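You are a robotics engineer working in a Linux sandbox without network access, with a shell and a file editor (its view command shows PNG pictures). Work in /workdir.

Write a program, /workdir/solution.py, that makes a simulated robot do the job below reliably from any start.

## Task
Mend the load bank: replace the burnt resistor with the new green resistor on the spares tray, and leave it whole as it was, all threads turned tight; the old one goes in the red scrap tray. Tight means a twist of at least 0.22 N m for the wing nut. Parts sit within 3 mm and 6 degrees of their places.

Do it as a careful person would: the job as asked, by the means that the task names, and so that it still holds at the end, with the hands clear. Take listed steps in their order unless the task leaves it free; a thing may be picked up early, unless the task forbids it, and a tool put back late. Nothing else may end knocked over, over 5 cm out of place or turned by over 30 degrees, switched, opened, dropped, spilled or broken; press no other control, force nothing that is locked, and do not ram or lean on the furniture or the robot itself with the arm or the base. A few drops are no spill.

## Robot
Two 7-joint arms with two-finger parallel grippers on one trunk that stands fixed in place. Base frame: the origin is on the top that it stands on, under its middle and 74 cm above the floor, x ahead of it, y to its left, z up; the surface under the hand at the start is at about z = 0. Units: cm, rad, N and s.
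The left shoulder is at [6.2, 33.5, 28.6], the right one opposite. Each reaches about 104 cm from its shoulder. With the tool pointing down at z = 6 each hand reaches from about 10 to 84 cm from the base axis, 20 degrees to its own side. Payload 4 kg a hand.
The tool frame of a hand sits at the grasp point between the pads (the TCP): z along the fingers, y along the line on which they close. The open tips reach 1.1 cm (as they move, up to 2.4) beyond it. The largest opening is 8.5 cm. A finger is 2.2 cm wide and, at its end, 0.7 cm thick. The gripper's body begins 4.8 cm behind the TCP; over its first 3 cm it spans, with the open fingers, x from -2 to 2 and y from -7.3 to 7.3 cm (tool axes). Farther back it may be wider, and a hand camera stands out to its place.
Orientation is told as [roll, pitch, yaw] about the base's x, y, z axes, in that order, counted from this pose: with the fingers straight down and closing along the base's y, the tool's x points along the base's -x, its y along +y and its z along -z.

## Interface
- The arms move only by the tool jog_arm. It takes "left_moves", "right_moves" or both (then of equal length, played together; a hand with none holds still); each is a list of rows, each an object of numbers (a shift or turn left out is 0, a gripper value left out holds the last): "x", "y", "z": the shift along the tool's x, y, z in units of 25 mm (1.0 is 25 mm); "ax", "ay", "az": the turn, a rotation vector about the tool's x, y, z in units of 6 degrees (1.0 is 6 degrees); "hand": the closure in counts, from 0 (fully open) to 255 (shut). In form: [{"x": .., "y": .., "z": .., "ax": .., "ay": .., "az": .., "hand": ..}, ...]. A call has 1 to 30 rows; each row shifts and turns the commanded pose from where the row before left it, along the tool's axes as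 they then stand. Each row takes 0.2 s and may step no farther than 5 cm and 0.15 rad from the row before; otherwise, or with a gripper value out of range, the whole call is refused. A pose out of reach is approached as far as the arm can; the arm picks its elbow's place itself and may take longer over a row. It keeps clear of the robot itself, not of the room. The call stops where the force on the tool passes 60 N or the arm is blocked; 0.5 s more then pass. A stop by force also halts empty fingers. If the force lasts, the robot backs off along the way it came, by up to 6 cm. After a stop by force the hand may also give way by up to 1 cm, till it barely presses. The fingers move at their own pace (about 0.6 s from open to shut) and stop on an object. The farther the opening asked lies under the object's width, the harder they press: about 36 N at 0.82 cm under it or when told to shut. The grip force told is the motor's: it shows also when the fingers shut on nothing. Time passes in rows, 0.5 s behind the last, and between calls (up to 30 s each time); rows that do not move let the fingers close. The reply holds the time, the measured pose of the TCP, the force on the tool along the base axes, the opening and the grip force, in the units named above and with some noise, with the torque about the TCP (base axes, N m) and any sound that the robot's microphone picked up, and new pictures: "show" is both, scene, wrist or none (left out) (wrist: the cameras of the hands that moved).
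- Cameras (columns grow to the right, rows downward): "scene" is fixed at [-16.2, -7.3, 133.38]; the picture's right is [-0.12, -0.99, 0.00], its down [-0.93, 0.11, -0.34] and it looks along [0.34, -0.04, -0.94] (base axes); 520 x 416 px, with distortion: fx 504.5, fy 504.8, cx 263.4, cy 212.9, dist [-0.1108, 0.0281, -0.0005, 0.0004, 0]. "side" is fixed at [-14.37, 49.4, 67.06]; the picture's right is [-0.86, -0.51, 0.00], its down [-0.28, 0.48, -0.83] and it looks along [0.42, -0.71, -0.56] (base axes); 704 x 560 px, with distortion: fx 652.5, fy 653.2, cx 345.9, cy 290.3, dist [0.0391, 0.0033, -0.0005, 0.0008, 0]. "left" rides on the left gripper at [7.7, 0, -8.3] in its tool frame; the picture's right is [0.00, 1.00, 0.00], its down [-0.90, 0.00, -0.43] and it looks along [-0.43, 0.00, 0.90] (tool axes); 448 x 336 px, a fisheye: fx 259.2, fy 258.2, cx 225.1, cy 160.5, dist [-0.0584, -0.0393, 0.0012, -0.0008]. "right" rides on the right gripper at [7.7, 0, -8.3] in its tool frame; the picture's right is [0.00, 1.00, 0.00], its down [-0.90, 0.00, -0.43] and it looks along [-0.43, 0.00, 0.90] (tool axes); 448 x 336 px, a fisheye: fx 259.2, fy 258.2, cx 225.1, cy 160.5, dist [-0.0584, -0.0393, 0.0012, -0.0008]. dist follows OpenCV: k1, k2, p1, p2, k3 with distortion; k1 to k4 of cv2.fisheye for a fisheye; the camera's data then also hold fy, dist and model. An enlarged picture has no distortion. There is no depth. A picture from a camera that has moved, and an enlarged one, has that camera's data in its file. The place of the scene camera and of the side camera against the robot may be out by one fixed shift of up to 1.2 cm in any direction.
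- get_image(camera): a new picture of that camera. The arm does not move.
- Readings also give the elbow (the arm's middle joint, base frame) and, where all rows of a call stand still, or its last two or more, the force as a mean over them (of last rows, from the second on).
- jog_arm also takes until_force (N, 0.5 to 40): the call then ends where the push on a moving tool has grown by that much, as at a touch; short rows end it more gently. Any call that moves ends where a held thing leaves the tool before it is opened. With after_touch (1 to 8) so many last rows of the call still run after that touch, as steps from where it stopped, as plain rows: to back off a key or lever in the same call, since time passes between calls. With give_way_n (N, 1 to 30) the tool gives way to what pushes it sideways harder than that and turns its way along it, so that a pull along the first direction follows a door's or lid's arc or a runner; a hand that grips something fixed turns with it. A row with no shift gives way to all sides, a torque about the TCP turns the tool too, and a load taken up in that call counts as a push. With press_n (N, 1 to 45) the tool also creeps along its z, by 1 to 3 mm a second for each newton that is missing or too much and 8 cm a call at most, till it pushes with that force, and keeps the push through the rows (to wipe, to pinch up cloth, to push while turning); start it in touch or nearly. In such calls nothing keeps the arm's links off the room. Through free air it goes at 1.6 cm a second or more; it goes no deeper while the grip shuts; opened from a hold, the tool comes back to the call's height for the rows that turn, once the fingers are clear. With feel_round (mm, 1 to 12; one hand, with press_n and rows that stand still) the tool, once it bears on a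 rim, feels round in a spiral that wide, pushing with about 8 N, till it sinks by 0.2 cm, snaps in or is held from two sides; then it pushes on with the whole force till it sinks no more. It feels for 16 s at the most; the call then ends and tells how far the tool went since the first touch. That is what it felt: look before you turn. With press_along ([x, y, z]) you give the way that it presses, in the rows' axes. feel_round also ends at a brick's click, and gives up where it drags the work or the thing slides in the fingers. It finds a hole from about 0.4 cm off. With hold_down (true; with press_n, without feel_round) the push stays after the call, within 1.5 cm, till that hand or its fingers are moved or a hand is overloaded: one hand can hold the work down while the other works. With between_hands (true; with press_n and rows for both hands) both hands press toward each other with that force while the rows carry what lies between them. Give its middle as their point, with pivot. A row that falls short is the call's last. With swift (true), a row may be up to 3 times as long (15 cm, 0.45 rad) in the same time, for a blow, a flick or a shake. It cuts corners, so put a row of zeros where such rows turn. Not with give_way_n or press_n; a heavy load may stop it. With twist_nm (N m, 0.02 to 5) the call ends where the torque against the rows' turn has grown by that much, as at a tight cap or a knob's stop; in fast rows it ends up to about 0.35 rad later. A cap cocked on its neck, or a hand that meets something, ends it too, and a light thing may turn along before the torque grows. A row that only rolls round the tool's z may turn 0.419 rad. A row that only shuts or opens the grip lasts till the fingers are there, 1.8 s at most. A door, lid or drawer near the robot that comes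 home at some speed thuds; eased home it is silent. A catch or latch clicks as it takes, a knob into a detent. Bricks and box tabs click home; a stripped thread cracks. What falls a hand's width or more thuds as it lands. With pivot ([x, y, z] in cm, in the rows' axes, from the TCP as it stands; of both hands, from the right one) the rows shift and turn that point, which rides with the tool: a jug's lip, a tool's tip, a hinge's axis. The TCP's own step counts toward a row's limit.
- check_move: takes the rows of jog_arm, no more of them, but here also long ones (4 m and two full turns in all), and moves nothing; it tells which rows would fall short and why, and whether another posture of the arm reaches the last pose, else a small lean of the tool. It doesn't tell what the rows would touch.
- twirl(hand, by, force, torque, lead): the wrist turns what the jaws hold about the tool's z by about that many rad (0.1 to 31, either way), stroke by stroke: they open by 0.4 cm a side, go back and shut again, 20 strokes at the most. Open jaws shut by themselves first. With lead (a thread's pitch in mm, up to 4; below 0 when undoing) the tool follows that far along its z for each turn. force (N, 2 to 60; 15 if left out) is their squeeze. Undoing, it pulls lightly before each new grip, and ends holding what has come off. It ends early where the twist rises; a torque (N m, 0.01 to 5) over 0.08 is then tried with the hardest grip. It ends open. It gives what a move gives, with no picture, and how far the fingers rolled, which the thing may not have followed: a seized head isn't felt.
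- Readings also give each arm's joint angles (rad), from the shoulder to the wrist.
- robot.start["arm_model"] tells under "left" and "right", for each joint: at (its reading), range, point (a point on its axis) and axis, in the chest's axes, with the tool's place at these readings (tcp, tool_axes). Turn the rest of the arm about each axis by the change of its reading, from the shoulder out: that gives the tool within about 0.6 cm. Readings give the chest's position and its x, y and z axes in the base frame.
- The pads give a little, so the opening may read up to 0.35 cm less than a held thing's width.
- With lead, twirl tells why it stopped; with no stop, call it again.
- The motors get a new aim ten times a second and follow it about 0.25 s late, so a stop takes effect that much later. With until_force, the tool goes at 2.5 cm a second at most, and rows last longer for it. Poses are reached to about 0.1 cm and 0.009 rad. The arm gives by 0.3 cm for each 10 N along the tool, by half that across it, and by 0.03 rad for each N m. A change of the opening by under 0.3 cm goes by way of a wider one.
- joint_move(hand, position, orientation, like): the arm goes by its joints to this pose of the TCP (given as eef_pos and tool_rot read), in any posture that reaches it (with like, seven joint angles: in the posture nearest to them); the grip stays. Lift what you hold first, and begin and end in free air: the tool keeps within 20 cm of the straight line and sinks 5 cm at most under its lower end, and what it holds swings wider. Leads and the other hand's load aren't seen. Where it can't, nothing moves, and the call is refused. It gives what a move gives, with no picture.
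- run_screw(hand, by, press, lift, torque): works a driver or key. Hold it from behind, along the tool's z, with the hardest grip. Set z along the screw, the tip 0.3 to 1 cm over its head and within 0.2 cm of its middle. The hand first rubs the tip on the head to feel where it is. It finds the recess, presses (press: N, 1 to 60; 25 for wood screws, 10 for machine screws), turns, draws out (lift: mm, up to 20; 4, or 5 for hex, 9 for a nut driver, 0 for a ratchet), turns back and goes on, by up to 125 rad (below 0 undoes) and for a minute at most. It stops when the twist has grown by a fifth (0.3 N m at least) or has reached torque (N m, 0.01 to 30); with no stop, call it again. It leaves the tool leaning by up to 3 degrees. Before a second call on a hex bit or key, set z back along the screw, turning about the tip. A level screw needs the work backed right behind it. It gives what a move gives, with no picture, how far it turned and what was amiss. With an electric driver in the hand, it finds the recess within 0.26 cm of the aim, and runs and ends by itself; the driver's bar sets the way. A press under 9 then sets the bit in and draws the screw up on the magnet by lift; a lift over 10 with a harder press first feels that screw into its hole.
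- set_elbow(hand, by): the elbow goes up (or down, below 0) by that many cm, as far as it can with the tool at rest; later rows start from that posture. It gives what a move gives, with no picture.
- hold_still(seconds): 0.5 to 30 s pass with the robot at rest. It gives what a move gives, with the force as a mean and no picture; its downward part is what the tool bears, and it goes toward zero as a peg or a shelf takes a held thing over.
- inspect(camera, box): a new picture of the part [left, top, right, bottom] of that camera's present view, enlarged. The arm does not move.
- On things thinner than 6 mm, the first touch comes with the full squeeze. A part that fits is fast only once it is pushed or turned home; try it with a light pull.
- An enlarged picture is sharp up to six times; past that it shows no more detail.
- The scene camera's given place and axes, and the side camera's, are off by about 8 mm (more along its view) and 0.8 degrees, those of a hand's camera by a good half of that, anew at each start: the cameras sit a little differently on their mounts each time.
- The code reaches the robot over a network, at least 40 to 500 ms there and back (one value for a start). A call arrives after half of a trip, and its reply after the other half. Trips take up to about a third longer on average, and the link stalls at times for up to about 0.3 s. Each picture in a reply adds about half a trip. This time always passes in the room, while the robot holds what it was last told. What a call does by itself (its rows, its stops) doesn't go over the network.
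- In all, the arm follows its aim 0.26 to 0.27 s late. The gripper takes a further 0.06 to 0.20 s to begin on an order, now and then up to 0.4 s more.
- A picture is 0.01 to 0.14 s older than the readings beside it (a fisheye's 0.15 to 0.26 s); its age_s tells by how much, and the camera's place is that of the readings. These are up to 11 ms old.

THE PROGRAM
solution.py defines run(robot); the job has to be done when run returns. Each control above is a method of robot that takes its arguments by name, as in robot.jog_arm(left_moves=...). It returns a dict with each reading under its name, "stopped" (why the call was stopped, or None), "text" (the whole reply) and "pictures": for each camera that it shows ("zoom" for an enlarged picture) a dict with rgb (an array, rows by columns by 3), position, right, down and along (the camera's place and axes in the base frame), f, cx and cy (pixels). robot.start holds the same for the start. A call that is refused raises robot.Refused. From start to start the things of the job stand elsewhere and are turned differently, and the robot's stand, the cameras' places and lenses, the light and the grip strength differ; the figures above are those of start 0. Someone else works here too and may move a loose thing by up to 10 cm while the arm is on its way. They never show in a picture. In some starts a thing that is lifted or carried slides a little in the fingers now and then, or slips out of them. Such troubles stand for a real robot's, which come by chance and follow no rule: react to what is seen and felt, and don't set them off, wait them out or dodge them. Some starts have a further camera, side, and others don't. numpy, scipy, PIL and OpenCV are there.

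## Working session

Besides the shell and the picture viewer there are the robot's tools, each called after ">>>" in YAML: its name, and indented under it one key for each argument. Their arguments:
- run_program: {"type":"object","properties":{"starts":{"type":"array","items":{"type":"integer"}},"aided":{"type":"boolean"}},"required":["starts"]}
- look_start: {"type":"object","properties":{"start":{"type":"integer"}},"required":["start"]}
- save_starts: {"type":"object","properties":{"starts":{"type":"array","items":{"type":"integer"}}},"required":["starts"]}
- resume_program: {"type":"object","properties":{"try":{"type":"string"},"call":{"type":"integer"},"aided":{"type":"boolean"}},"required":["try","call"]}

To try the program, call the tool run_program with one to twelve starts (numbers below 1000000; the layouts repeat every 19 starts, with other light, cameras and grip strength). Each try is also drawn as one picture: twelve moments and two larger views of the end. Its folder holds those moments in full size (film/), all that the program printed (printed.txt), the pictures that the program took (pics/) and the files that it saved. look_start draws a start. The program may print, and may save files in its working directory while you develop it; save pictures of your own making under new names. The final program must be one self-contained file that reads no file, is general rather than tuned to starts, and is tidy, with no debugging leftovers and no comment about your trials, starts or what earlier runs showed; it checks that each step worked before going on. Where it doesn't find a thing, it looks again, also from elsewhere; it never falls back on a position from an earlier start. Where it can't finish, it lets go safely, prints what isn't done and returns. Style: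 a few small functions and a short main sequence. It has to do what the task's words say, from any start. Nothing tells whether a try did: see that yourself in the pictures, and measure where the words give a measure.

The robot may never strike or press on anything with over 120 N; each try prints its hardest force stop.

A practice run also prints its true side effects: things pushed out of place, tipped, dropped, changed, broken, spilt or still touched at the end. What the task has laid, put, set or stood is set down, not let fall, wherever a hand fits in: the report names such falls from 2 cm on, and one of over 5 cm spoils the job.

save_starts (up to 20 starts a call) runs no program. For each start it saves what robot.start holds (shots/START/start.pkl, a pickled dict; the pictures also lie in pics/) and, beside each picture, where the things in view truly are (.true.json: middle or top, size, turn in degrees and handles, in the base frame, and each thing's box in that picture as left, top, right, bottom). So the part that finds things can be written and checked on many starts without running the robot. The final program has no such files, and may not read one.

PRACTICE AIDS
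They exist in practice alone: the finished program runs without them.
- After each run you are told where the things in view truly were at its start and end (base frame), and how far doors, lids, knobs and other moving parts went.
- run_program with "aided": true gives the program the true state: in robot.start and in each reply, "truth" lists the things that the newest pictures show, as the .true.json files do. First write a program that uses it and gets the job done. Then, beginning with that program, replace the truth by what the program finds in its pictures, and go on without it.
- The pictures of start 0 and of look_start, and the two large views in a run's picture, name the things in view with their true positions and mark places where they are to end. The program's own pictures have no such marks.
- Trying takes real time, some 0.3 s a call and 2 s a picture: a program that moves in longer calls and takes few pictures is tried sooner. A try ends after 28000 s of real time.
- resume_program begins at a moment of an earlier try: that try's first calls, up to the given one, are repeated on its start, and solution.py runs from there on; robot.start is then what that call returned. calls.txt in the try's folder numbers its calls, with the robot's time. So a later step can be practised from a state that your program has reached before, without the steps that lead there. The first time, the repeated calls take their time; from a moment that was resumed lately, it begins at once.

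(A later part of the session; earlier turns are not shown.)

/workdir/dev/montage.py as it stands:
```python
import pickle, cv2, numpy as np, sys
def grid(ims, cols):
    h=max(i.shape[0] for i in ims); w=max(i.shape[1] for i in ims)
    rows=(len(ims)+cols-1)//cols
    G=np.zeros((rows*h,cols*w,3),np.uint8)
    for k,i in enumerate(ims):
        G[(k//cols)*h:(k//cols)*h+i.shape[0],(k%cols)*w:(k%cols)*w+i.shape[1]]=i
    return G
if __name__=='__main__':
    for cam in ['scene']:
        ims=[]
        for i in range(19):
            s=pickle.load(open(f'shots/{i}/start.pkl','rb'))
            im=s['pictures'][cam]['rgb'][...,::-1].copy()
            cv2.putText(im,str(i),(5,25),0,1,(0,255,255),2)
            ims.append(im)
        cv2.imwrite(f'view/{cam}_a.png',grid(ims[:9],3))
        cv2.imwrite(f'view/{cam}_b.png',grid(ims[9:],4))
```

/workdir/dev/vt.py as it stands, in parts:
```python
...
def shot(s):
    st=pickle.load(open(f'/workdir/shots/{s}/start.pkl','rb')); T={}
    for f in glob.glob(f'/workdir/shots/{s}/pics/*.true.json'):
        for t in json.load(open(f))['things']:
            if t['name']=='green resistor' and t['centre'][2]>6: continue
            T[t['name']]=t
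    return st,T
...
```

```bash
cd /workdir; cat dev/hook.py dev/vt.py dev/lg.sh build.sh; ls runs
```

```text
# ================= DEV HOOK
import pickle, time, traceback
np.set_printoptions(precision=2, suppress=True, linewidth=220)
_S=dict(f=None,n=0,b=None,depth=0,view=None,truth=None,t0=time.time())
def log(*a):
    if _S['f'] is None: _S['f']=open('log.txt','a')
    print(*a,file=_S['f'],flush=True)
def desc(T): return 'None' if T is None else f"{T[:3,3]} y{np.degrees(heading(T)):.1f} t{np.degrees(T[:2,2]).round(1)}"
def _t(): return _S['b'].arm.reply['t'] if _S['b'] else 0
def _state(b):
    ix=lambda h: None if h is None else 'arm' if h is b.arm else b.parts.index(h)
    return dict(parts=[(ix(p.holder),p.local,p.seat) for p in b.parts],mount=b.arm.mount,clutter=b.clutter)
_bi=Bench.__init__
def _binit(self,robot): _bi(self,robot); _S['b']=self
Bench.__init__=_binit
_jog=Arm.jog
def _j(a,rows,**o):
    try: return _jog(a,rows,**o)
    finally:
        r=a.reply
        if o or r['stopped'] or 'out of reach' in r['text'] or (rows and 'hand' in rows[0]) or len(rows)>2:
            log(f"  {r['t']} {a.side[0]}jog{len(rows)} {o or ''} {desc(a.pose)} F={a.read('force')} Mz={a.read('moment')[2]} w={a.read('grip_width')} {(r['stopped'] or '')[:90]}{' OUT' if 'out of reach' in r['text'] else ''} {r.get('sound') or ''}")
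Arm.jog=_j
def _keep(name,tag):
    f=getattr(Arm,name)
    def g(a,*x):
        v=f(a,*x); _S['n']+=1; _S['view']=_S['n']
        lens=dict(v.lens,rgb=cv2.imencode('.png',v.lens['rgb'])[1])
        pickle.dump(dict(pic=lens,truth=a.reply.get('truth'),tool=v.tool,w=a.read('grip_width'),state=_state(_S['b']),t=a.reply['t'],by=traceback.extract_stack(limit=2)[0].name),open(f"v{_S['n']:03d}.pkl",'wb'))
        return v
    setattr(Arm,name,g)
_keep('look','z'); _keep('glance','g')
_settle=Arm.settle
def _s(a,goal,point=(0,0,0),**k):
    t=a.reply['t']; _settle(a,goal,point,**k); log(f"  {a.reply['t']} settle {a.reply['t']-t:.1f}s miss {apply(a.pose,point)-apply(goal,point)} F={a.read('force')}")
Arm.settle=_s
_tw=Arm.twist
def _w(a):
    m=_tw(a); log(f"  twist {m:.3f} wound {np.degrees(a.wound(a.pose)):.1f}"); return m
Arm.twist=_w
_fit=fit
def fit(shapes,T,views,slack,*a,**k):
    R=_fit(shapes,T,views,slack,*a,**k); by=traceback.extract_stack(limit=3)
    by=by[1].name if not by[1].name.startswith('<') else by[0].name
    log(f"   fit v{_S['view']} {by} n{len(shapes)} seen {R[1]:.2f} d {desc(inv(T)@R[0])}"); return R
def _trace(name):
    f=globals()[name]
    def g(bench,*a,**k):
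        part=a[0] if a and isinstance(a[0],Part) else None; c=time.process_time()
        tag=f"{name} {part.name if part else ''}"
        if name not in QUIET: log(f"{_t()} > {tag}")
        before=part.pose if part is not None and part.local is not None else None
        r=f(bench,*a,**k)
        if name in QUIET or name in('seek',):
            log(f"{_t()} = {tag} -> {desc(r) if isinstance(r,np.ndarray) else r}",*(['at',desc(part.pose),'d',desc(inv(before)@part.pose) if before is not None else '']+(['local',desc(part.local)] if part.holder else []) if part is not None and part.local is not None else []),f"cpu {time.process_time()-c:.1f}")
        return r
    globals()[name]=g
QUIET=('examine','sight_nut','sight_held','choose_grip','lower','close_on')
for _n in QUIET+('survey','seek','grasp','lift','park','mount','unscrew','tighten','set_aside','scrap','install','retighten','release'):
    if _n in globals(): _trace(_n)
_run=run
def run(robot):
    try: _run(robot)
    except Exception: log(traceback.format_exc()); print('FAILED',traceback.format_exc()[-300:])
    b=_S['b']; log('END',_t(),f"real {time.time()-_S['t0']:.0f} cpu {time.process_time():.0f}"); print('END',_t())
import sys, glob, pickle, json, os, time
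sys.path.insert(0,'/workdir/dev')
for f in sorted(glob.glob('/workdir/src/[a-y]_*.py')): exec(compile(open(f).read(),f,'exec'))
from montage import grid as mgrid
np.set_printoptions(precision=3, suppress=True, linewidth=200)
def load(f,mount=np.eye(4)):
    d=pickle.load(open(f,'rb')); T=np.eye(4); T[:3,:3]=d['R']; T[:3,3]=d['p']
    if T[2,2]<0: T=T@np.diag([1,-1,-1,1.])
    v=View(d['pic'],T,placed(gripper(float(d['w'])),T),mount); v.truth=d['truth']; v.w=float(d['w']); v.name=os.path.basename(f)[7:-4]; return v
class FakeRobot:
    def __init__(s,start): s.start=start
def bench_of(s=0): return Bench(FakeRobot(pickle.load(open(f'/workdir/shots/{s}/start.pkl','rb'))))
def setarm(b,T,w):
    b.arm.reply=dict(b.arm.reply,right_eef_pos=T[:3,3],right_tool_rot=Rotation.from_matrix((T@pose(yaw=pi))[:3,:3]).as_euler('xyz'),right_grip_width=w)
def vload(run,n):
    """bench and view as they were when picture n of a run was taken"""
    f=glob.glob(f'/workdir/runs/{run}/v{n:03d}.pkl')[0]; d=pickle.load(open(f,'rb')); b=bench_of(); st=d['state']
    for p,(h,l,s) in zip(b.parts,st['parts']): p.holder=None if h is None else b.arm if h=='arm' else b.parts[h]; p.local=l; p.seat=s
    b.arm.mount=st['mount']; b.clutter=st['clutter']; setarm(b,d['tool'],d['w'])
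    v=b.arm.view(dict(d['pic'],rgb=cv2.imdecode(d['pic']['rgb'],1))); v.truth=d['truth']; v.name=f"{run.split('start')[-1]} v{n} {d['by']}"; v.by=d['by']; v.t=d['t']
    b.arm.look=lambda *a:v; b.arm.glance=lambda:v
    return b,v
def vlist(run,by=None):
    out=[]
    for f in sorted(glob.glob(f'/workdir/runs/{run}/v[0-9]*.pkl')):
        if by is None or pickle.load(open(f,'rb'))['by'] in by: out.append(int(os.path.basename(f)[1:-4]))
    return out
def tr(v,name,near=None):
    c=[t for t in v.truth if t['name']==name]
    if near is not None: c.sort(key=lambda t:norm(np.array(t['centre'])-near))
    return c[0] if c else None
def overlay(v,shapes,screens=(),step=0.1,S=1,reach=None,label=''):
    im=cv2.resize(v.lens['rgb'][...,::-1],None,fx=S,fy=S,interpolation=cv2.INTER_CUBIC)
    if shapes:
        p,uv,n,s=v.edges(shapes,list(screens),step)
        for u in (uv+.5)*S-.5: cv2.circle(im,tuple(np.round(u).astype(int).tolist()),0 if S<=1 else 1,(0,0,255),-1)
    cv2.putText(im,getattr(v,'name','')+' '+label,(3,14),0,.45,(0,255,255),1)
    return im
def save(ims,cols,name='a'): cv2.imwrite(f'/workdir/view/{name}.png',mgrid(ims,cols))
def desc(T): return 'None' if T is None else f"{T[:3,3]} yaw {np.degrees(heading(T)):.2f} tilt {np.degrees(T[:2,2])}"
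def shot(s):
    st=pickle.load(open(f'/workdir/shots/{s}/start.pkl','rb')); T={}
    for f in glob.glob(f'/workdir/shots/{s}/pics/*.true.json'):
        for t in json.load(open(f))['things']:
            if t['name']=='green resistor' and t['centre'][2]>6: continue
            T[t['name']]=t
    return st,T
def mdesc(m): return f"{m[:3,3]} {np.degrees(Rotation.from_matrix(m[:3,:3]).as_rotvec())}"
sed -E 's/ +/ /g; s/\[ /[/g; s/ \]/]/g; s/t\[-?0\. -?0\.\]//g; s/-0\. /0 /g; s/0\. /0 /g;s/-?0\.\]/0]/g; s/([ [-])0\./\1./g' "$@" | cut -c1-${W:-200}
#!/bin/bash
# build.sh            -> final program;  build.sh dev/x.py -> with the dev hook and that main
cd /workdir
if [ -z "$1" ]; then cat src/*.py > solution.py; else cat src/*.py dev/hook.py "$@" > solution.py; fi
python3 -m py_compile solution.py && wc -l solution.py
002_start0
003_start0
004_start0
004_start12
004_start15
004_start3
005_start0
005_start12
006_start0
006_start12
006_start13
006_start6
007_start0
007_start12
007_start13
008_start0
009_start0
010_start0
011_start0
013_start19
013_start30
013_start31
013_start33
013_start34
013_start37
014_start0
014_start1
014_start11
014_start12
014_start15
014_start18
015_start0
016_start18
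```

```bash
cd /workdir; W=330 dev/lg.sh runs/015_start0/log.txt | head -32; echo; W=170 dev/lg.sh runs/014_start18/log.txt | grep -v ' fit ' | tail -42
```

```text
73.7 at [29.9 -2. 33.35] y116.6 t[0 -.5] J [3.06 -.55 1.6 1.58 .55 1.54 .56] E [27.17 -33.67 64.68] OUT
s: [3.06, -.548, 1.599, 1.585, .546, 1.536, .564]
right_elbow: [27.17, -33.67, 64.68]
right hand out of reach, approached as far as the arm can: row 3 (row 3: joint 1 at its end (1 is at the shoulder); short by 2.9 cm and .105 rad)
right joints allow a turn about the tool's z of: [3.665, -2.443]
chest position: [.01, -.0, 28.59]
chest axes: [[1.0, .0, .0], [.0, 1.0, .0], [.0, .0, 1.0]]
[-.02, 58.41, 61.24] [-1.751, .684, -1.993, 1.737, .621, 1.698, 2.889]
right hand would fall short: row 1, 2, 3, 4, 5, 6 (row 1: joint 1 at its end (1 is at the shoulder); short by 3.3 cm and .122 rad; another posture of the arm reaches the last pose)
74.8 elbow [29.89 -2.01 33.36] y116.6 t[-.1 -.4] J [3.06 -.52 1.64 1.58 .52 1.52 .6] E [26.44 -33.41 65.58] OUT
h: 8.51
right_grasp_force: .1
right_joint angles: [3.06, -.52, 1.637, 1.585, .518, 1.518, .597]
right_elbow: [26.44, -33.41, 65.58]
right hand out of reach, approached as far as the arm can: row 1
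chest position: [.01, -.0, 28.59]
chest axes: [[1.0, .0, .0], [.0, 1.0, .0], [.0, .0, 1.0]]
 75.6 rjog6 [29.91 -1.81 33.35] y116.1 t[0 -.9] F=[.1 -.3 .4] Mz=-.01 w=8.51 OUT 
75.6 tray [29.91 -1.81 33.35] y116.1 t[0 -.9] J [3.06 -.52 1.64 1.59 .52 1.51 .59] E [26.36 -33.48 65.59] OUT
 80.6 rjog22 [27.08 -18.11 22.97] y-54.6 t[-.1 .1] F=[.1 .3 -.2] Mz=-.03 w=8.51 
80.6 rod [27.08 -18.11 22.97] y-54.6 t[-.1 .1] J [2.43 .15 2.01 2.18 -.15 1.03 -1.29] E [1.92 -27.54 70.27] 
 84.3 rjog8 [27.17 -18.08 23.07] y125.8 t[-.3 .1] F=[.2 -.2 -.5] Mz=0.01 w=8.51 
84.3 ccw [27.17 -18.08 23.07] y125.8 t[-.3 .1] J [2.84 .07 2.35 2.17 -.05 1.02 1.74] E [3.31 -30.44 70.34] 
 87.3 rjog8 [27.24 -17.97 23.08] y-54.5 t[-.3 .2] F=[1.4 1.1 0] Mz=0.0 w=8.51 
87.3 cw [27.24 -17.97 23.08] y-54.5 t[-.3 .2] J [1.81 .84 2.12 2.17 -.69 1.5 -.4] E [.26 -1.79 56.49] 
 90.2 rjog8 [27.17 -18.16 23.05] y125.9 t[-.3 .1] F=[-.9 .9 -.1] Mz=-.01 w=8.51 
90.2 ccw [27.17 -18.16 23.05] y125.9 t[-.3 .1] J [2.57 .11 2.12 2.18 -.11 1.02 1.81] E [2.24 -28.9 70.47] 
 93.0 rjog8 [27.24 -18.04 23.12] y-54.5 t[-.3 .1] F=[-.1 -.5 -.4] Mz=-.03 w=8.51 
93.0 cw [27.24 -18.04 23.12] y-54.5 t[-.3 .1] J [1.75 .92 2.17 2.17 -.72 1.59 -.31] E [1.4 .62 53.81] 
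96.0 elbow [27.23 -18.05 23.12] y-54.4 t[-.2 0] J [2.48 .13 2.05 2.17 -.13 1.03 -1.31] E [1.93 -28.15 70.11] OUT
 97.3 rjog3 [17.54 -20.2 22.99] y-42.5 t[-.2 0] F=[-.4 -.2 .2] Mz=-.01 w=8.51 
97.3 rod [17.54 -20.2 22.99] y-42.5 t[-.2 0] J [2.68 .51 2.44 2.35 -.34 1.21 -.79] E [-11.82 -21.88 65.35] 

 311.1 rjog5 {'until_force': 4.0} [17.64 -20.34 19.05] y137.4 t[.4 -.1] F=[2. 2.7 .3] Mz=0.0 w=1.42 stopped in row 4 (right hand): the force on the tool changed by as muc
 313.6 rjog1 [17.57 -20.46 18.71] y137.0 t[.8 .6] F=[.2 1.1 -.1] Mz=-.02 w=4.59 
 317.1 rjog9 [17.6 -20.45 18.68] y-43.2 t[.5 .4] F=[.1 .3 -.1] Mz=0.0 w=4.59 
317.1 = examine load bank -> True at [19.44 -16.61 0] y-114.8  d [.02 0 0] y-.3  cpu 2.4
317.1 = sight_nut wing nut -> True at [17.68 -20.42 16.1] y-45.2  d [0 0 0] y-1.7  local [4.2 0 16.1] y69.6  cpu .8
 322.1 settle .0s miss [0 .03 -.03] F=[.5 .4 -.1]
 323.5 rjog1 [17.73 -20.37 18.67] y-44.8 t[.1 -.1] F=[1.3 1.7 -.1] Mz=0.05 w=1.42 
323.5 = close_on wing nut -> True at [17.68 -20.42 16.1] y-45.2  d [0 0 0] y-.0  local [.01 -.07 -2.57] y-.4 t[-.2 0] cpu .0
 329.1 rjog23 [17.56 -20.56 18.74] y137.1 t[-.1 .2] F=[-2.4 -1.4 .4] Mz=-.03 w=1.3 
 330.9 rjog5 {'until_force': 4.0} [17.54 -20.55 19.54] y137.0 t[-.1 .2] F=[-.4 -.2 -.2] Mz=-.01 w=1.3 
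330.9 > lift wing nut
 332.6 rjog5 {'until_force': 7} [17.53 -20.53 22.01] y137.0 t[-.1 .2] F=[.3 .1 -.9] Mz=-.03 w=1.3 
332.6 = sight_held wing nut -> None at [17.64 -20.56 19.44] y134.7 t[-.5 .3] d [-.1 .01 0] y-1.9 t[.5 .1] local [-.09 -.05 -2.57] y-2.4 t[.3 .1] cpu .3
332.6 > park wing nut
 342.6 rjog15 [31.61 -19.62 22.09] y27.6 t[0 -.2] F=[-.7 -.2 .6] Mz=-.01 w=1.3 
Traceback (most recent call last):
 File "solution.py", line 1100, in run
 try: _run(robot)
 ~~~~^^^^^^^
 File "solution.py", line 1031, in run
 set_aside(bench, part)
 ~~~~~~~~~^^^^^^^^^^^^^
 File "solution.py", line 1090, in g
 r=f(bench,*a,**k)
 File "solution.py", line 998, in set_aside
 park(bench, part)
 ~~~~^^^^^^^^^^^^^
 File "solution.py", line 1090, in g
 r=f(bench,*a,**k)
 File "solution.py", line 888, in park
 set_down(bench, part, lambda: lattice(33, 33, 3) + bench.bank.pose[:3, 3], is_free)
 ~~~~~~~~^^^^^^^^^^^^^^^^^^^^^^^^^^^^^^^^^^^^^^^^^^^^^^^^^^^^^^^^^^^^^^^^^^^^^^^^^^^
 File "solution.py", line 871, in set_down
 sight_held(bench, part)
 ~~~~~~~~~~^^^^^^^^^^^^^
 File "solution.py", line 1090, in g
 r=f(bench,*a,**k)
 File "solution.py", line 707, in sight_held
 raise Stuck(f"the {part.name} is not properly in the fingers")
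<run_path>.Stuck: the wing nut is not properly in the fingers

END 342.6 real 790 cpu 96
```

```bash
cd /workdir; grep -E '^[0-9.]+ >' runs/014_start12/log.txt | awk '{printf "%s %s %s | ", $1,$3,$4} END{print ""}'; tail -1 runs/014_start12/log.txt; grep -n -E '^[0-9.]+ > (set_aside|unscrew|lift)' runs/014_start12/log.txt | head -5; W=150 dev/lg.sh runs/014_start12/log.txt | grep -v ' fit ' | awk '/> set_aside/{c++} c==1' | sed -n '1,28p'
```

```text
0.0 survey  | 43.2 seek scrap | 76.7 seek new | 86.4 set_aside wing | 86.4 grasp wing | 110.1 unscrew wing | 344.6 lift wing | 347.4 park wing | 382.5 release wing | 386.5 set_aside wing | 386.5 grasp wing | 405.0 unscrew wing | 664.9 lift wing | 666.9 park wing | 694.8 release wing | 698.8 set_aside clamp | 698.8 grasp clamp | 716.5 lift clamp | 719.6 park clamp | 747.7 release clamp | 751.5 set_aside ceramic | 751.5 grasp ceramic | 770.4 lift ceramic | 774.2 park ceramic | 802.6 release ceramic | 807.2 scrap burnt | 807.2 grasp burnt | 827.1 lift burnt | 857.6 release burnt | 860.8 install new | 860.8 grasp new | 881.8 lift new | 891.6 mount new | 928.6 release new | 931.8 install ceramic | 931.8 grasp ceramic | 952.9 lift ceramic | 962.6 mount ceramic | 987.9 release ceramic | 991.7 install clamp | 991.7 grasp clamp | 1014.7 lift clamp | 1024.5 mount clamp | 1080.8 lift clamp | 1108.6 release clamp | 1112.4 install wing | 1112.4 grasp wing | 1133.9 lift wing | 1143.7 mount wing | 1158.2 tighten wing | 1816.5 install wing | 1816.5 grasp wing | 1837.6 lift wing | 1847.4 mount wing | 1872.5 tighten wing | 2239.0 retighten wing | 2239.0 grasp wing | 2255.8 tighten wing | 
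END 2280.9 real 5707 cpu 263
39:86.4 > set_aside wing nut
53:110.1 > unscrew wing nut
188:344.6 > lift wing nut
206:386.5 > set_aside wing nut
220:405.0 > unscrew wing nut
86.4 > set_aside wing nut
86.4 > grasp wing nut
 92.4 rjog1 [51.37 -67.84 32.91] y-37.4 t[0 -.2] F=[.4 -.4 -.7] Mz=-.02 w=4.6 
92.4 = choose_grip wing nut -> [0 0 2.6] y0.0  at [57.8 -59.33 15.5] y4.1  d [0 0 0] y0.0  local [4.2 0 15.5] y0.0  cpu .0
 94.9 rjog7 [58.03 -59.52 22.93] y3.9 t[.1 .1] F=[-.6 1.6 -.4] Mz=0.02 w=4.6 
94.9 = examine load bank -> True at [53.57 -59.6 0] y4.2  d [-.04 .03 0] y0.0  cpu 2.9
94.9 = sight_nut wing nut -> True at [57.76 -59.3 15.5] y4.3  d [0 0 0] y0.2  local [4.2 0 15.5] y0.2  cpu .8
 104.3 rjog10 {'until_force': 4.0} [57.68 -59.28 17.94] y4.3 t[-.2 -.3] F=[.9 -.2 .7] Mz=-.04 w=4.6 
 108.5 settle 4.2s miss [-.02 .03 -.03] F=[1. -1.1 .3]
 110.1 rjog1 [57.74 -59.37 18.02] y4.3 t[-.2 -.2] F=[1.1 -2.4 .4] Mz=0.0 w=1.41 
110.1 = close_on wing nut -> True at [57.76 -59.3 15.5] y4.3  d [0 0 0] y0.0  local [.02 .06 -2.52] y0.0 t[.2 .2] cpu .0
110.1 > unscrew wing nut
 112.7 rjog8 [57.8 -59.46 18.03] y62.9 t[-.3 .3] F=[3.8 -4.3 .6] Mz=-.01 w=1.41 
 114.7 rjog1 [57.79 -59.46 18.03] y62.9 t[-.3 .4] F=[-.3 .2 -.2] Mz=-.03 w=4.62 
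 118.4 rjog9 [57.7 -59.26 18.01] y-116.9 t[-.2 -.2] F=[-.4 .7 .4] Mz=0.01 w=4.62 
118.4 = examine load bank -> True at [53.65 -59.57 0] y4.0  d [.08 .03 0] y-.1  cpu 2.4
118.4 = sight_nut wing nut -> True at [57.84 -59.28 15.52] y62.1  d [0 0 0] y-.7  local [4.2 0 15.52] y58.0  cpu .8
 124.3 settle .0s miss [-.05 -.03 .03] F=[.1 0 -.3]
 125.9 rjog1 [57.86 -59.35 18.16] y-118.3 t[0 .3] F=[2.1 -1.1 -.6] Mz=-.02 w=1.37 
125.9 = close_on wing nut -> True at [57.84 -59.28 15.52] y62.1  d [0 0 0] y0.0  local [-.07 -.06 -2.64] y-179.6 t[.3 .2] cpu .0
 131.5 rjog23 [57.9 -59.3 18.21] y63.1 t[-.1 -.5] F=[2.6 -3.4 -.4] Mz=-.03 w=1.37 
 133.6 rjog1 [57.9 -59.3 18.21] y63.3 t[-.1 -.4] F=[.1 -.1 -.5] Mz=-.01 w=4.6 
 137.6 rjog9 [57.86 -59.13 18.14] y-117.0 t[.1 -.6] F=[-.2 -1. -.5] Mz=-.01 w=4.6 
137.6 = examine load bank -> True at [53.65 -59.56 0] y4.1  d [0 .01 0] y0.1  cpu 2.2
137.6 = sight_nut wing nut -> True at [57.84 -59.27 15.57] y-118.0  d [0 0 0] y-1.5  local [4.2 0 15.57] y-122.1  cpu .7
 143.3 settle .0s miss [-.04 .06 .06] F=[.4 -.3 -.2]
 144.9 rjog1 [57.9 -59.25 18.24] y-117.9 t[-.3 .1] F=[1.5 -1.3 -.4] Mz=0.02 w=1.38 
144.9 = close_on wing nut -> True at [57.84 -59.27 15.57] y-118.0  d [0 0 0] y-.0  local [.04 -.06 -2.67] y-.1 t[0 .3] cpu .0
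```

```bash
cd /workdir; ls runs/014_start12 | grep -v pkl; head -c 1500 runs/014_start12/calls.txt; wc -l runs/014_start12/calls.txt; nproc; ls dev
```

```text
calls.txt
film
film.png
log.txt
pics
printed.txt
solution.py
1 0.4 s get_image
2 1.1 s get_image
3 11.2 s jog_arm
4 11.8 s inspect
5 19.6 s jog_arm
6 20.1 s inspect
7 20.9 s get_image
8 25.0 s jog_arm
9 25.5 s inspect
10 26.3 s get_image
11 28.8 s jog_arm
12 29.3 s inspect
13 30.0 s get_image
14 34.1 s jog_arm
15 34.6 s inspect
16 35.4 s get_image
17 39.5 s jog_arm
18 40.0 s inspect
19 40.8 s get_image
20 43.2 s jog_arm
21 43.8 s inspect
22 44.5 s get_image
23 57.7 s get_image
24 58.5 s get_image
25 73.7 s jog_arm
26 76.7 s jog_arm
27 77.2 s inspect
28 82.0 s get_image
29 86.4 s jog_arm
30 86.9 s inspect
31 90.3 s get_image
32 92.4 s jog_arm
33 94.9 s jog_arm
34 95.4 s inspect
35 99.0 s inspect
36 101.3 s jog_arm
37 104.3 s jog_arm
38 105.7 s jog_arm
39 107.1 s jog_arm
40 108.5 s jog_arm
41 110.1 s jog_arm
42 112.7 s jog_arm
43 114.7 s jog_arm
44 118.4 s jog_arm
45 118.9 s inspect
46 122.0 s inspect
47 124.3 s jog_arm
48 125.9 s jog_arm
49 131.5 s jog_arm
50 133.6 s jog_arm
51 137.6 s jog_arm
52 138.1 s inspect
53 141.0 s inspect
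54 143.3 s jog_arm
55 144.9 s jog_arm
56 150.5 s jog_arm
57 152.5 s jog_arm
58 156.6 s jog_arm
59 157.1 s inspect
60 159.9 s inspect
61 162.2 s jog_arm
62 163.8 s jog_arm
63 169.4 s jog_arm
64 171.0 s jog_arm
65 175.2 s jog_arm
66 175.7 s inspect
67 178.3 s inspect
68 180.5 s jog_arm
69 182.1 s jog_arm
70 187.7 s jog_arm
71 189.7 s jog_arm
72 193.9 s jog_arm
73 194.4 s inspect
74 197.4 s inspect
75 199.5 s jog_arm
76 201.1 s jog_arm
77 206.7 s jog_arm
78 208.7 s jog_arm
79 212.9 s jog_arm
80 213.4 s inspect
811093 runs/014_start12/calls.txt
2
__pycache__
aided_v1.py
exp1.py
exp2.py
g.py
hook.py
lg.sh
lib.py
montage.py
mount0.pkl
mount12.pkl
mount13.pkl
mount19.pkl
mount30.pkl
mount31.pkl
mount33.pkl
mount34.pkl
mount37.pkl
pk.py
t1.py
t10.py
t2.py
t3.py
t4.py
t5.py
t6.py
t7.py
t8.py
t9.py
vt.py
```

```bash
cd /workdir; for s in 12 15 18 ; do echo == $s; W=135 dev/lg.sh runs/014_start$s/log.txt | grep -v ' fit ' | grep -v examine | grep -v settle | grep -v close_on | grep -v 'rjog9' | grep -B9 '> lift wing' | head -21; done; W=150 dev/lg.sh runs/014_start15/log.txt | tail -4; sed -n 120,135p runs/014_start18/calls.txt | tr '\n' ';'; head -3 runs/016_start18/calls.txt
```

```text
== 12
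 304.8 rjog1 [57.89 -59.15 18.64] y63.7 t[.1 .4] F=[.2 -.7 .2] Mz=0.0 w=4.59 
309.0 = sight_nut wing nut -> True at [57.88 -59. 16.02] y62.3  d [0 0 0] y-.9  local [4.2 0 16.02] y57.0  cpu .7
 317.6 rjog1 [57.94 -59.07 18.61] y-117.8 t[0 .2] F=[2.1 -.3 .7] Mz=0.01 w=1.4 
 323.2 rjog23 [57.93 -59.05 18.65] y63.0 t[-.3 0] F=[7.1 -3.7 -.5] Mz=-.04 w=1.4 
 325.4 rjog1 [57.93 -59.04 18.65] y63.1 t[-.3 0] F=[-.1 -.3 -.9] Mz=0.02 w=4.58 
329.6 = sight_nut wing nut -> True at [57.89 -58.95 16.07] y-117.9  d [0 0 0] y-1.2  local [4.2 0 16.07] y-123.3  cpu .7
 336.2 rjog1 [57.96 -58.96 18.77] y-117.9 t[-.1 .3] F=[-.1 .7 .3] Mz=-.02 w=1.4 
 341.8 rjog23 [57.92 -58.96 18.8] y63.6  F=[2.4 -5.3 1.] Mz=0.01 w=1.4 
 344.6 rjog5 {'until_force': 4.0} [57.81 -58.91 19.56] y63.4 t[.4 -.4] F=[-.4 -.5 -.6] Mz=-.01 w=1.4 
344.6 > lift wing nut
--
628.0 = sight_nut wing nut -> True at [49.43 -59.79 16.07] y-124.0  d [0 0 0] y-1.6  local [-4.2 0 16.07] y-128.6  cpu .7
 635.0 rjog1 [49.49 -59.8 18.7] y-123.8 t[-.1 .1] F=[1.3 -.8 .1] Mz=0.0 w=1.4 
 640.6 rjog23 [49.42 -59.81 18.73] y58.8 t[-.2 0] F=[4.8 -3.2 .8] Mz=0.01 w=1.4 
 642.5 rjog5 {'until_force': 4.0} [49.4 -59.81 18.93] y58.7 t[.1 -.1] F=[3.9 -2.2 0] Mz=0.03 w=1.4 stopped in row 4 (right hand): the f
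 645.9 rjog1 [49.43 -59.85 18.74] y58.9  F=[.2 1. .7] Mz=0.0 w=4.6 
650.0 = sight_nut wing nut -> True at [49.42 -59.78 16.1] y57.5  d [0 0 0] y-.9  local [-4.2 0 16.1] y53.0  cpu .7
 657.3 rjog1 [49.49 -59.77 18.79] y-122.2 t[-.1 -.2] F=[.7 -1.2 .4] Mz=-.01 w=1.4 
 662.9 rjog23 [49.37 -59.86 18.8] y58.4 t[-.3 .2] F=[4.7 -2.1 .3] Mz=-.01 w=1.4 
 664.9 rjog5 {'until_force': 4.0} [49.19 -59.76 19.67] y58.3 t[-.1 .1] F=[-.5 .4 -1.2] Mz=0.03 w=1.4 
664.9 > lift wing nut
== 15
 344.7 rjog1 [14.09 -10.89 18.61] y159.8 t[.2 -.1] F=[-.5 -.5 .3] Mz=-.01 w=4.6 
348.9 = sight_nut wing nut -> True at [14.06 -11.02 16.02] y-20.5  d [0 0 0] y-.6  local [4.2 0 16.02] y62.2  cpu .7
 355.0 rjog1 [14.06 -11.04 18.59] y-20.1 t[.1 0] F=[-.1 -2.8 .3] Mz=0.01 w=1.4 
 360.4 rjog23 [14.01 -11.01 18.63] y159.2 t[-.1 .3] F=[-.3 -5.3 1.1] Mz=-.03 w=1.4 
 361.9 rjog1 [14.01 -11.02 18.62] y159.2 t[-.1 .2] F=[-.6 .4 -.5] Mz=0.04 w=4.61 
366.1 = sight_nut wing nut -> True at [14.07 -11.02 16.07] y156.8  d [0 0 0] y-2.0  local [4.2 0 16.07] y-120.5  cpu .7
 374.3 rjog1 [14.04 -11.03 18.67] y-23.3 t[-.2 0] F=[-.2 .4 -.1] Mz=-.03 w=1.38 
 379.6 rjog23 [14.11 -11.02 18.7] y160.3 t[.3 .1] F=[-.3 -.1 6.1] Mz=0.02 w=1.38 
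 381.4 rjog5 {'until_force': 4.0} [14.11 -11.06 19.38] y160.0 t[.3 0] F=[.5 -.1 .5] Mz=-.01 w=1.38 
381.4 > lift wing nut
--
 602.2 rjog1 [12.94 -2.67 18.65] y167.1 t[-.1 -.2] F=[-.1 -.2 1.] Mz=-.03 w=4.61 
605.6 = sight_nut wing nut -> True at [12.98 -2.69 16.03] y-13.6  d [0 0 0] y-.6  local [-4.2 0 16.03] y68.8  cpu .7
 611.4 rjog1 [12.95 -2.7 18.67] y-13.7 t[.2 -.2] F=[.2 1.9 0] Mz=-.01 w=1.39 
 616.7 rjog23 [12.96 -2.7 18.7] y167.4 t[-.3 .2] F=[-2.4 2.5 2.9] Mz=-.02 w=1.39 
 618.1 rjog1 [12.99 -2.84 18.57] y167.1 t[-.3 .3] F=[-.5 .2 -.4] Mz=0.02 w=4.61 
621.4 = sight_nut wing nut -> True at [12.98 -2.7 16.08] y166.3  d [0 0 0] y-1.2  local [-4.2 0 16.08] y-111.4  cpu .7
 628.5 rjog1 [12.98 -2.7 18.65] y-13.6 t[0 -.2] F=[0 .6 .1] Mz=-.01 w=1.39 
 633.8 rjog23 [13.03 -2.72 18.68] y167.0 t[.2 -.1] F=[-2.8 .8 2.8] Mz=0.05 w=1.39 
 635.6 rjog5 {'until_force': 4.0} [13.04 -2.7 19.56] y166.7 t[.1 .1] F=[.4 .2 -.7] Mz=0.01 w=1.39 
635.6 > lift wing nut
== 18
297.6 = sight_nut wing nut -> True at [17.71 -20.41 16.08] y134.7  d [0 0 0] y-1.8  local [4.2 0 16.08] y-110.8  cpu .7
 304.0 rjog1 [17.75 -20.36 18.65] y-45.1 t[-.3 -.1] F=[1.9 2.7 -.1] Mz=-.01 w=1.42 
 309.4 rjog23 [17.7 -20.33 18.69] y137.3 t[.5 .1] F=[1.1 3.2 .9] Mz=0.0 w=1.42 
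 311.1 rjog5 {'until_force': 4.0} [17.64 -20.34 19.05] y137.4 t[.4 -.1] F=[2. 2.7 .3] Mz=0.0 w=1.42 stopped in row 4 (right hand): the 
 313.6 rjog1 [17.57 -20.46 18.71] y137.0 t[.8 .6] F=[.2 1.1 -.1] Mz=-.02 w=4.59 
317.1 = sight_nut wing nut -> True at [17.68 -20.42 16.1] y-45.2  d [0 0 0] y-1.7  local [4.2 0 16.1] y69.6  cpu .8
 323.5 rjog1 [17.73 -20.37 18.67] y-44.8 t[.1 -.1] F=[1.3 1.7 -.1] Mz=0.05 w=1.42 
 329.1 rjog23 [17.56 -20.56 18.74] y137.1 t[-.1 .2] F=[-2.4 -1.4 .4] Mz=-.03 w=1.3 
 330.9 rjog5 {'until_force': 4.0} [17.54 -20.55 19.54] y137.0 t[-.1 .2] F=[-.4 -.2 -.2] Mz=-.01 w=1.3 
330.9 > lift wing nut
 raise Stuck(f"the arm did not get to {goal[:3, 3].round()}: {stopped or 'out of reach'}")
<run_path>.Stuck: the arm did not get to [-19. -7. 22.]: out of reach

END 727.7 real 1657 cpu 219
120 300.7 s inspect;121 302.6 s jog_arm;122 304.0 s jog_arm;123 309.4 s jog_arm;124 311.1 s jog_arm;125 312.2 s jog_arm;126 313.6 s jog_arm;127 317.1 s jog_arm;128 317.4 s inspect;129 320.2 s inspect;130 322.1 s jog_arm;131 323.5 s jog_arm;132 329.1 s jog_arm;133 330.9 s jog_arm;134 332.6 s jog_arm;135 333.0 s inspect;1 0.3 s get_image
2 1.0 s get_image
3 10.9 s jog_arm
```

```bash
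cd /workdir; cat > dev/t11.py <<'E'
from vt import *
st,T=shot(0)
for k,t in T.items(): print(k,t['centre'],t.get('size'),t.get('yaw'))
for s in range(19):
    st,T=shot(s); c=lambda n:np.round(T[n]['centre'],0).astype(int).tolist()[:2] if n in T else None
    lf=[k for k in T if 'leaf' in k or 'card' in k or 'sheet' in k]
    print(s,'bank',c('load bank base'),round(T['load bank base']['yaw']),'spare',T.get('green resistor',{}).get('centre'),[ (k[:6],c(k)) for k in T if 'tray' in k],[(c(k),round(T[k]['yaw'])) for k in lf],len(T))
E
cd dev; OMP_NUM_THREADS=1 python3 t11.py
```

```text
load bank base [27.6, -13.7, 8.4] [18.0, 10.0, 16.8] -99.0
ceramic bush [27.0, -17.8, 13.6] [4.4, 4.4, 1.8] -99.0
green resistor [12.4, -42.9, 5.5] [4.0, 5.4, 11.0] -81.0
clamp bar [27.6, -13.7, 15.0] [13.2, 2.2, 1.0] -99.0
wing nut [27.0, -17.8, 16.4] [3.6, 1.4, 1.8] -99.0
burnt resistor [26.3, -17.7, 7.9] [4.0, 5.4, 11.0] -99.0Traceback (most recent call last):
  File "/workdir/dev/t11.py", line 3, in <module>
    for k,t in T.items(): print(k,t['centre'],t.get('size'),t.get('yaw'))
                                  ~^^^^^^^^^^
KeyError: 'centre'
```

View /workdir/start0/pics/000_side.png

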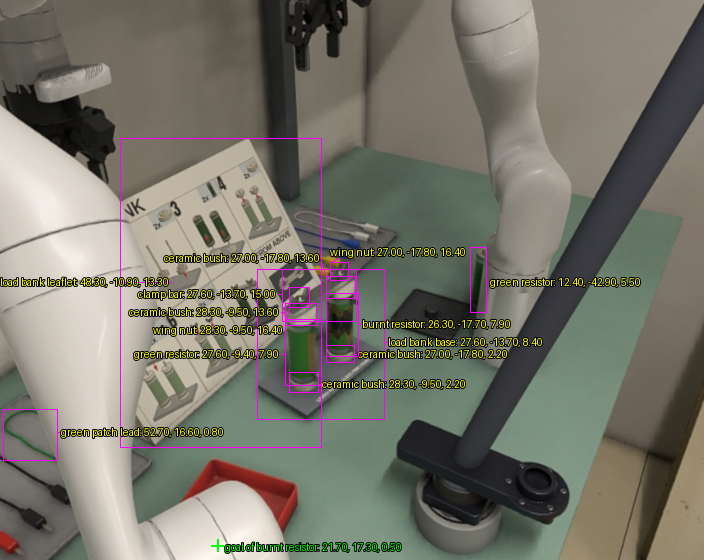

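```bash
cd /workdir; cat > dev/t11.py <<'E'
from vt import *
st,T=shot(0)
for k,t in T.items():
    if 'leaf' in k or 'tray' in k or 'centre' not in t: print(k,{a:b for a,b in t.items() if a!='box'})
for s in range(19):
    st,T=shot(s); c=lambda n:np.round(T[n].get('centre',T[n].get('top',[0,0])),0).astype(int).tolist()[:2] if n in T else None
    lf=[k for k in T if 'leaf' in k]
    print(s,'bank',c('load bank base'),round(T['load bank base']['yaw']),'spare',T.get('green resistor',{}).get('centre'),[ (k[:6],c(k)) for k in T if 'tray' in k],[(c(k),round(T[k]['yaw'])) for k in lf],len(T))
E
cd dev; OMP_NUM_THREADS=1 python3 t11.py
```

```text
red scrap tray inside {'name': 'red scrap tray inside', 'top': [21.7, 17.3, 0.5], 'size': [16.0, 11.0], 'yaw': -80.0}
load bank leaflet {'name': 'load bank leaflet', 'centre': [48.3, -10.9, 13.3], 'size': [42.0, 19.3, 26.5], 'yaw': -91.0, 'tilt': 0, 'foot_top_z': [0.0, 26.5]}
0 bank [28, -14] -99 spare [12.4, -42.9, 5.5] [('red sc', [22, 17])] [([48, -11], -91)] 10
1 bank [23, -12] -90 spare [35.0, -48.5, 5.5] [('red sc', [19, 13])] [([53, -16], -90)] 10
2 bank [16, -13] -135 spare [24.8, -50.1, 5.5] [('red sc', [25, 14])] [([53, -16], -86)] 10
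3 bank [31, -14] -35 spare [25.3, -40.1, 5.5] [('red sc', [22, 24]), ('spares', [24, -30])] [([53, -6], -90)] 10
4 bank [28, -17] -108 spare [26.0, -49.3, 5.5] [('red sc', [24, 16])] [([53, -16], -90)] 10
5 bank [27, -5] -67 spare [28.5, -23.9, 5.5] [('red sc', [26, 18])] [([53, -11], -90)] 10
6 bank [24, -12] -68 spare [36.1, -39.4, 5.5] [('red sc', [18, 15])] [([53, -11], -90)] 10
7 bank [17, -13] -120 spare [24.6, -28.5, 5.5] [('red sc', [24, 12])] [([53, -16], -90)] 10
8 bank [21, -8] -83 spare [25.3, -38.8, 5.5] [('red sc', [21, 18]), ('red sc', [21, 18])] [([53, -6], -92)] 10
9 bank [23, -11] -29 spare [37.6, -26.6, 5.5] [('red sc', [24, 17])] [([53, -11], -90)] 10
10 bank [25, -10] -80 spare [27.3, -31.0, 5.5] [('red sc', [22, 12])] [] 9
11 bank [21, -14] -57 spare [12.9, -41.7, 5.5] [('red sc', [21, 10])] [([53, -16], -90)] 10
12 bank [54, -60] 4 spare [64.4, -74.8, 5.5] [('red sc', [45, -37])] [] 10
13 bank [24, 5] -144 spare [20.4, -12.4, 5.5] [('red sc', [24, 27])] [([53, -1], -90)] 10
14 bank [16, -13] -95 spare [26.8, -17.2, 5.5] [('red sc', [20, 24])] [([53, -6], -90)] 10
15 bank [13, -7] -83 spare [31.2, -10.6, 5.5] [('red sc', [18, 17])] [([54, -11], -91)] 10
16 bank [17, -14] -154 spare [36.6, -32.6, 5.5] [('red sc', [23, 9])] [([53, -16], -90)] 10
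17 bank [31, -6] -77 spare [18.7, -7.7, 5.5] [('red sc', [19, 26])] [] 10
18 bank [19, -16] -114 spare [30.8, -32.1, 5.5] [('red sc', [19, 8])] [([54, -16], -93)] 10
```

```bash
cd /workdir; W=132 dev/lg.sh runs/014_start12/log.txt | grep -v ' fit ' | awk '/> mount/{p=1} /> release|> tighten/{p=0} p' | sed -E "s/\{'until_force': [0-9.]+\}/uf/; s/stopped in row ([0-9]+).*/STOP\1/; s/Mz=[^ ]+ w=[^ ]+//; s/cpu.*//" | grep -v 'rjog[0-9]* \['
```

```text
891.6 > mount new resistor
895.1 = examine load bank -> True at [53.62 -59.46 0] y4.9  d [.02 -.03 0] y0.3  
895.1 = sight_held new resistor -> None at [56.17 -54.65 19.62] y-85.4 t[.1 -.3] d [.07 -.02 .04] y-.0 t[0 .1] local [-2.89 -.04 -10
 902.4 rjog5 uf [57.84 -58.99 27.74] y-38.9 t[-12.6 9.9] F=[.4 -.9 -1.7]  
 905.2 settle 2.8s miss [.01 -.03 0] F=[.2 -.5 -2.7]
 908.4 rjog11 uf [57.71 -59. 26.25] y-38.9 t[-12.5 9.8] F=[.8 -.4 -1.8]  
908.4 = lower new resistor -> False at [57.77 -59.05 15.55] y-85.0 t[-.1 .1] d [.02 0 -3.74] y0.0 t[-.2 -.3] local [-2.89 -.04 -10.3
 914.4 rjog25 uf [57.74 -59.01 13.89] y-38.9 t[-12.5 9.8] F=[.2 -.6 -2.5]  
 925.5 settle 11.1s miss [-.05 -.03 .05] F=[-.2 1.4 -1.5]
 928.6 rjog12 uf [57.75 -59.1 13.11] y-38.9 t[-12.4 9.8] F=[0 -.1 -2.4]  STOP10
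928.6 = lower new resistor -> True at [57.79 -59.14 2.41] y-85.0  d [.06 -.01 -13.14] y-.0 t[.1 .1] local [-2.89 -.04 -10.3] y-47.2 
962.6 > mount ceramic bush
965.7 = examine load bank -> True at [53.58 -59.42 0] y4.8  d [-.04 .04 0] y-.1  
965.7 = sight_held ceramic bush -> None at [56.22 -54.73 19.51] y4.8 t[.1 .3] d [-.08 -.03 .03] y0.0 t[.2 0] local [-.01 -.03 -2.73]
 972.8 rjog5 uf [57.9 -59.17 19.67] y-40.0 t[-.6 -.7] F=[.2 .8 -.2]  
 977.0 settle 4.2s miss [.01 .01 .01] F=[.1 -.4 -.9]
 980.2 rjog11 uf [57.8 -59.03 18.22] y-40.0 t[-.7 .1] F=[-.5 -1.8 .2]  
980.2 = lower ceramic bush -> False at [57.8 -59.05 15.49] y4.9 t[0 .7] d [.14 -.13 -3.8] y-.1 t[0 .8] local [-.01 -.03 -2.73] y44.9
 982.0 rjog4 uf [57.81 -59.07 16.33] y-40.0 t[-.6 -.7] F=[.3 -.7 -.5]  
 984.8 settle 2.8s miss [.01 0 -.02] F=[-.6 -.4 -1.1]
 987.9 rjog11 uf [57.78 -59.09 15.46] y-40.5 t[-.6 -.7] F=[-.6 .4 .4]  STOP11
987.9 = lower ceramic bush -> True at [57.78 -59.07 12.73] y4.4 t[.1 -.1] d [-.03 .01 -2.76] y-.5 t[0 -.8] local [-.01 -.03 -2.73] y
1024.5 > mount clamp bar
1028.0 = examine load bank -> True at [53.62 -59.45 0] y4.3  d [.04 -.03 0] y-.5  
1028.0 = sight_held clamp bar -> None at [49.34 -57.31 19.35] y4.5 t[-.2 .3] d [-.09 .03 0] y0.0 t[-.1 .1] local [-.14 .04 -2.64] y-
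 1035.0 rjog5 uf [53.79 -59.37 19.73] y4.7 t[.1 -.1] F=[-.3 .2 -1.4]  
 1036.4 settle 1.4s miss [.02 -.02 .02] F=[.5 .1 -.4]
 1038.5 rjog11 uf [53.85 -59.46 19.3] y4.1 t[.1 -.1] F=[0 .6 .3]  STOP6
1038.5 = lower clamp bar -> True at [53.7 -59.43 16.66] y4.0 t[.2 -.1] d [.05 .12 -2.64] y-.5 t[.1 0] local [-.14 .04 -2.64] y-.1 t[
 1040.0 rjog2 uf [53.74 -59.46 19.79] y4.1 t[.1 0] F=[.3 .1 -1.1]  
 1041.3 settle 1.3s miss [.04 .02 .03] F=[.1 -.1 -.3]
 1043.6 rjog11 uf [53.82 -59.45 19.31] y4.7 t[.1 -.1] F=[-.3 -.8 -.2]  STOP7
1043.6 = lower clamp bar -> True at [53.67 -59.42 16.67] y4.5 t[.2 -.1] d [.08 .01 -.48] y0.6 t[0 -.1] local [-.14 .04 -2.64] y-.1 t
 1045.0 rjog2 uf [53.79 -59.4 19.76] y4.6 t[.1 -.1] F=[0 .4 -.6]  
 1045.0 settle .0s miss [.02 .03 .02] F=[0 .4 -.6]
 1047.3 rjog11 uf [53.82 -59.44 19.3] y4.6 t[.1 -.1] F=[.9 .2 0]  STOP6
1047.3 = lower clamp bar -> True at [53.67 -59.41 16.66] y4.5 t[.2 -.1] d [.03 -.04 -.46] y-.0  local [-.14 .04 -2.64] y-.1 t[0 .1] 
 1048.7 rjog2 uf [53.73 -59.49 19.75] y4.6 t[.1 -.1] F=[-.1 .3 -.9]  
 1048.7 settle .0s miss [.01 -.01 .01] F=[-.1 .3 -.9]
 1050.9 rjog11 uf [53.8 -59.58 19.32] y4.1 t[.1 -.1] F=[-.2 .7 .6]  STOP6
1050.9 = lower clamp bar -> True at [53.65 -59.55 16.68] y4.0 t[.2 -.1] d [.06 -.09 -.43] y-.5  local [-.14 .04 -2.64] y-.1 t[0 .1] 
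 1052.3 rjog2 uf [53.73 -59.5 19.83] y4.1 t[.1 -.1] F=[-1.7 -.5 -2.4]  
 1063.4 settle 11.1s miss [.01 .04 .03] F=[-.5 .2 0]
 1066.6 rjog11 uf [53.72 -59.52 18.11] y4.6 t[.1 0] F=[-1.8 -.6 -1.5]  
1066.6 = lower clamp bar -> False at [53.57 -59.49 15.47] y4.4 t[.2 .1] d [-.01 -.03 -1.72] y0.5 t[0 .1] local [-.14 .04 -2.64] y-.1
 1077.8 settle 11.2s miss [-.05 -.03 .01] F=[-6. -1.8 -2.1]
 1079.4 rjog11 uf [53.72 -59.53 18.15] y4.4 t[.1 0] F=[-4.4 -1.1 -1.2]  STOP3
1079.4 = lower clamp bar -> True at [53.57 -59.5 15.51] y4.3 t[.2 .1] d [0 -.01 .04] y-.2  local [-.14 .04 -2.64] y-.1 t[0 .1] 
 1080.8 rjog2 uf [53.72 -59.52 18.5] y4.2 t[.4 -.2] F=[-8.1 0 -2.8]  
1080.8 > lift clamp bar
 1083.4 rjog8 uf [53.94 -59.52 22.11] y4.4 t[-.1 0] F=[.2 -.3 -1.4]  
1083.4 = sight_held clamp bar -> None at [53.83 -59.49 19.44] y4.3 t[0 .1] d [.03 0 -.03] y0.0 t[.1 .1] local [-.11 .04 -2.67] y-.1 
1086.0 = examine load bank -> True at [53.61 -59.41 0] y4.3  d [-.01 .04 0] y0.0  
1086.0 = sight_held clamp bar -> None at [49.48 -57.17 19.16] y4.3 t[-.2 .2] d [-.01 .03 0] y0.0 t[.1 .1] local [-.13 .08 -2.67] y-.
 1093.9 rjog5 uf [53.71 -59.45 19.78] y4.4 t[-.1 -.2] F=[.4 .1 -1.1]  
 1099.5 settle 5.6s miss [-.01 .03 -.01] F=[1. -.7 -1.3]
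 1102.7 rjog11 uf [53.68 -59.48 18.31] y4.9 t[-.4 -.6] F=[.1 -.6 -.9]  
1102.7 = lower clamp bar -> False at [53.56 -59.39 15.64] y4.8 t[-.2 -.4] d [-.03 .2 -3.9] y0.5 t[-.3 -.4] local [-.13 .08 -2.67] y-
 1105.5 settle 2.8s miss [-.03 -.01 .07] F=[0 .3 -.8]
 1108.6 rjog12 uf [53.69 -59.44 17.06] y4.4 t[0 -.1] F=[-.8 .8 .6]  STOP11
1108.6 = lower clamp bar -> True at [53.56 -59.37 14.39] y4.4 t[.2 .1] d [-.01 .01 -1.25] y-.5 t[.4 .5] local [-.13 .08 -2.67] y-.1 
1143.7 > mount wing nut
1146.4 = examine load bank -> True at [53.64 -59.42 0] y4.5  d [.04 -.01 0] y0.2  
1146.4 = sight_held wing nut -> None at [55.35 -55.02 19.39] y-27.1 t[-.3 -.1] d [-.01 -.03 -.01] y0.1 t[.2 -.1] local [0 .02 -2.65]
 1154.0 rjog5 uf [57.84 -59.12 19.74] y-26.5 t[.3 .6] F=[1. -.2 .6]  
 1155.4 settle 1.4s miss [.01 -.03 .01] F=[.9 0 -.1]
 1158.2 rjog11 uf [57.76 -59.08 18.68] y-26.5 t[.2 .4] F=[-1.3 -.2 .1]  STOP9
1158.2 = lower wing nut -> True at [57.76 -59.08 16.03] y-26.5 t[0 .1] d [-.05 -.1 -3.22] y0.1 t[-.4 .3] local [0 .02 -2.65] y0.0 t[
1847.4 > mount wing nut
1850.7 = examine load bank -> True at [53.43 -59.33 0] y4.4  d [-.17 -.15 0] y-1.5  
1850.7 = sight_held wing nut -> None at [47.28 -55.51 19.5] y147.6 t[.7 -.5] d [.03 -.01 -.01] y0.0 t[-.4 -.1] local [.02 -.03 -2.57
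 1857.6 rjog5 uf [49.25 -59.56 19.65] y-33.3 t[-.9 .3] F=[-.7 .3 -.2]  
 1861.8 settle 4.2s miss [.03 0 .07] F=[.1 -.1 -.7]
 1864.1 rjog12 uf [49.26 -59.64 19.17] y-33.2 t[-.8 .3] F=[-.6 -.4 0]  STOP7
1864.1 = lower wing nut -> True at [49.29 -59.69 16.6] y146.4 t[-.2 -.2] d [-.07 .06 -2.73] y-.5 t[-.2 .5] local [.02 -.03 -2.57] y1
 1865.5 rjog2 uf [49.26 -59.51 19.67] y-33.2 t[-.9 .4] F=[.3 .4 .2]  
 1869.7 settle 4.2s miss [-.01 -.02 -.1] F=[-.1 -.2 .6]
 1872.5 rjog11 uf [49.21 -59.61 18.64] y-33.2 t[-.2 .5] F=[-.9 -.3 .8]  STOP9
1872.5 = lower wing nut -> True at [49.22 -59.66 16.07] y146.4 t[.4 0] d [.01 .14 -1.03] y-.0 t[-.5 -.5] local [.02 -.03 -2.57] y179
```

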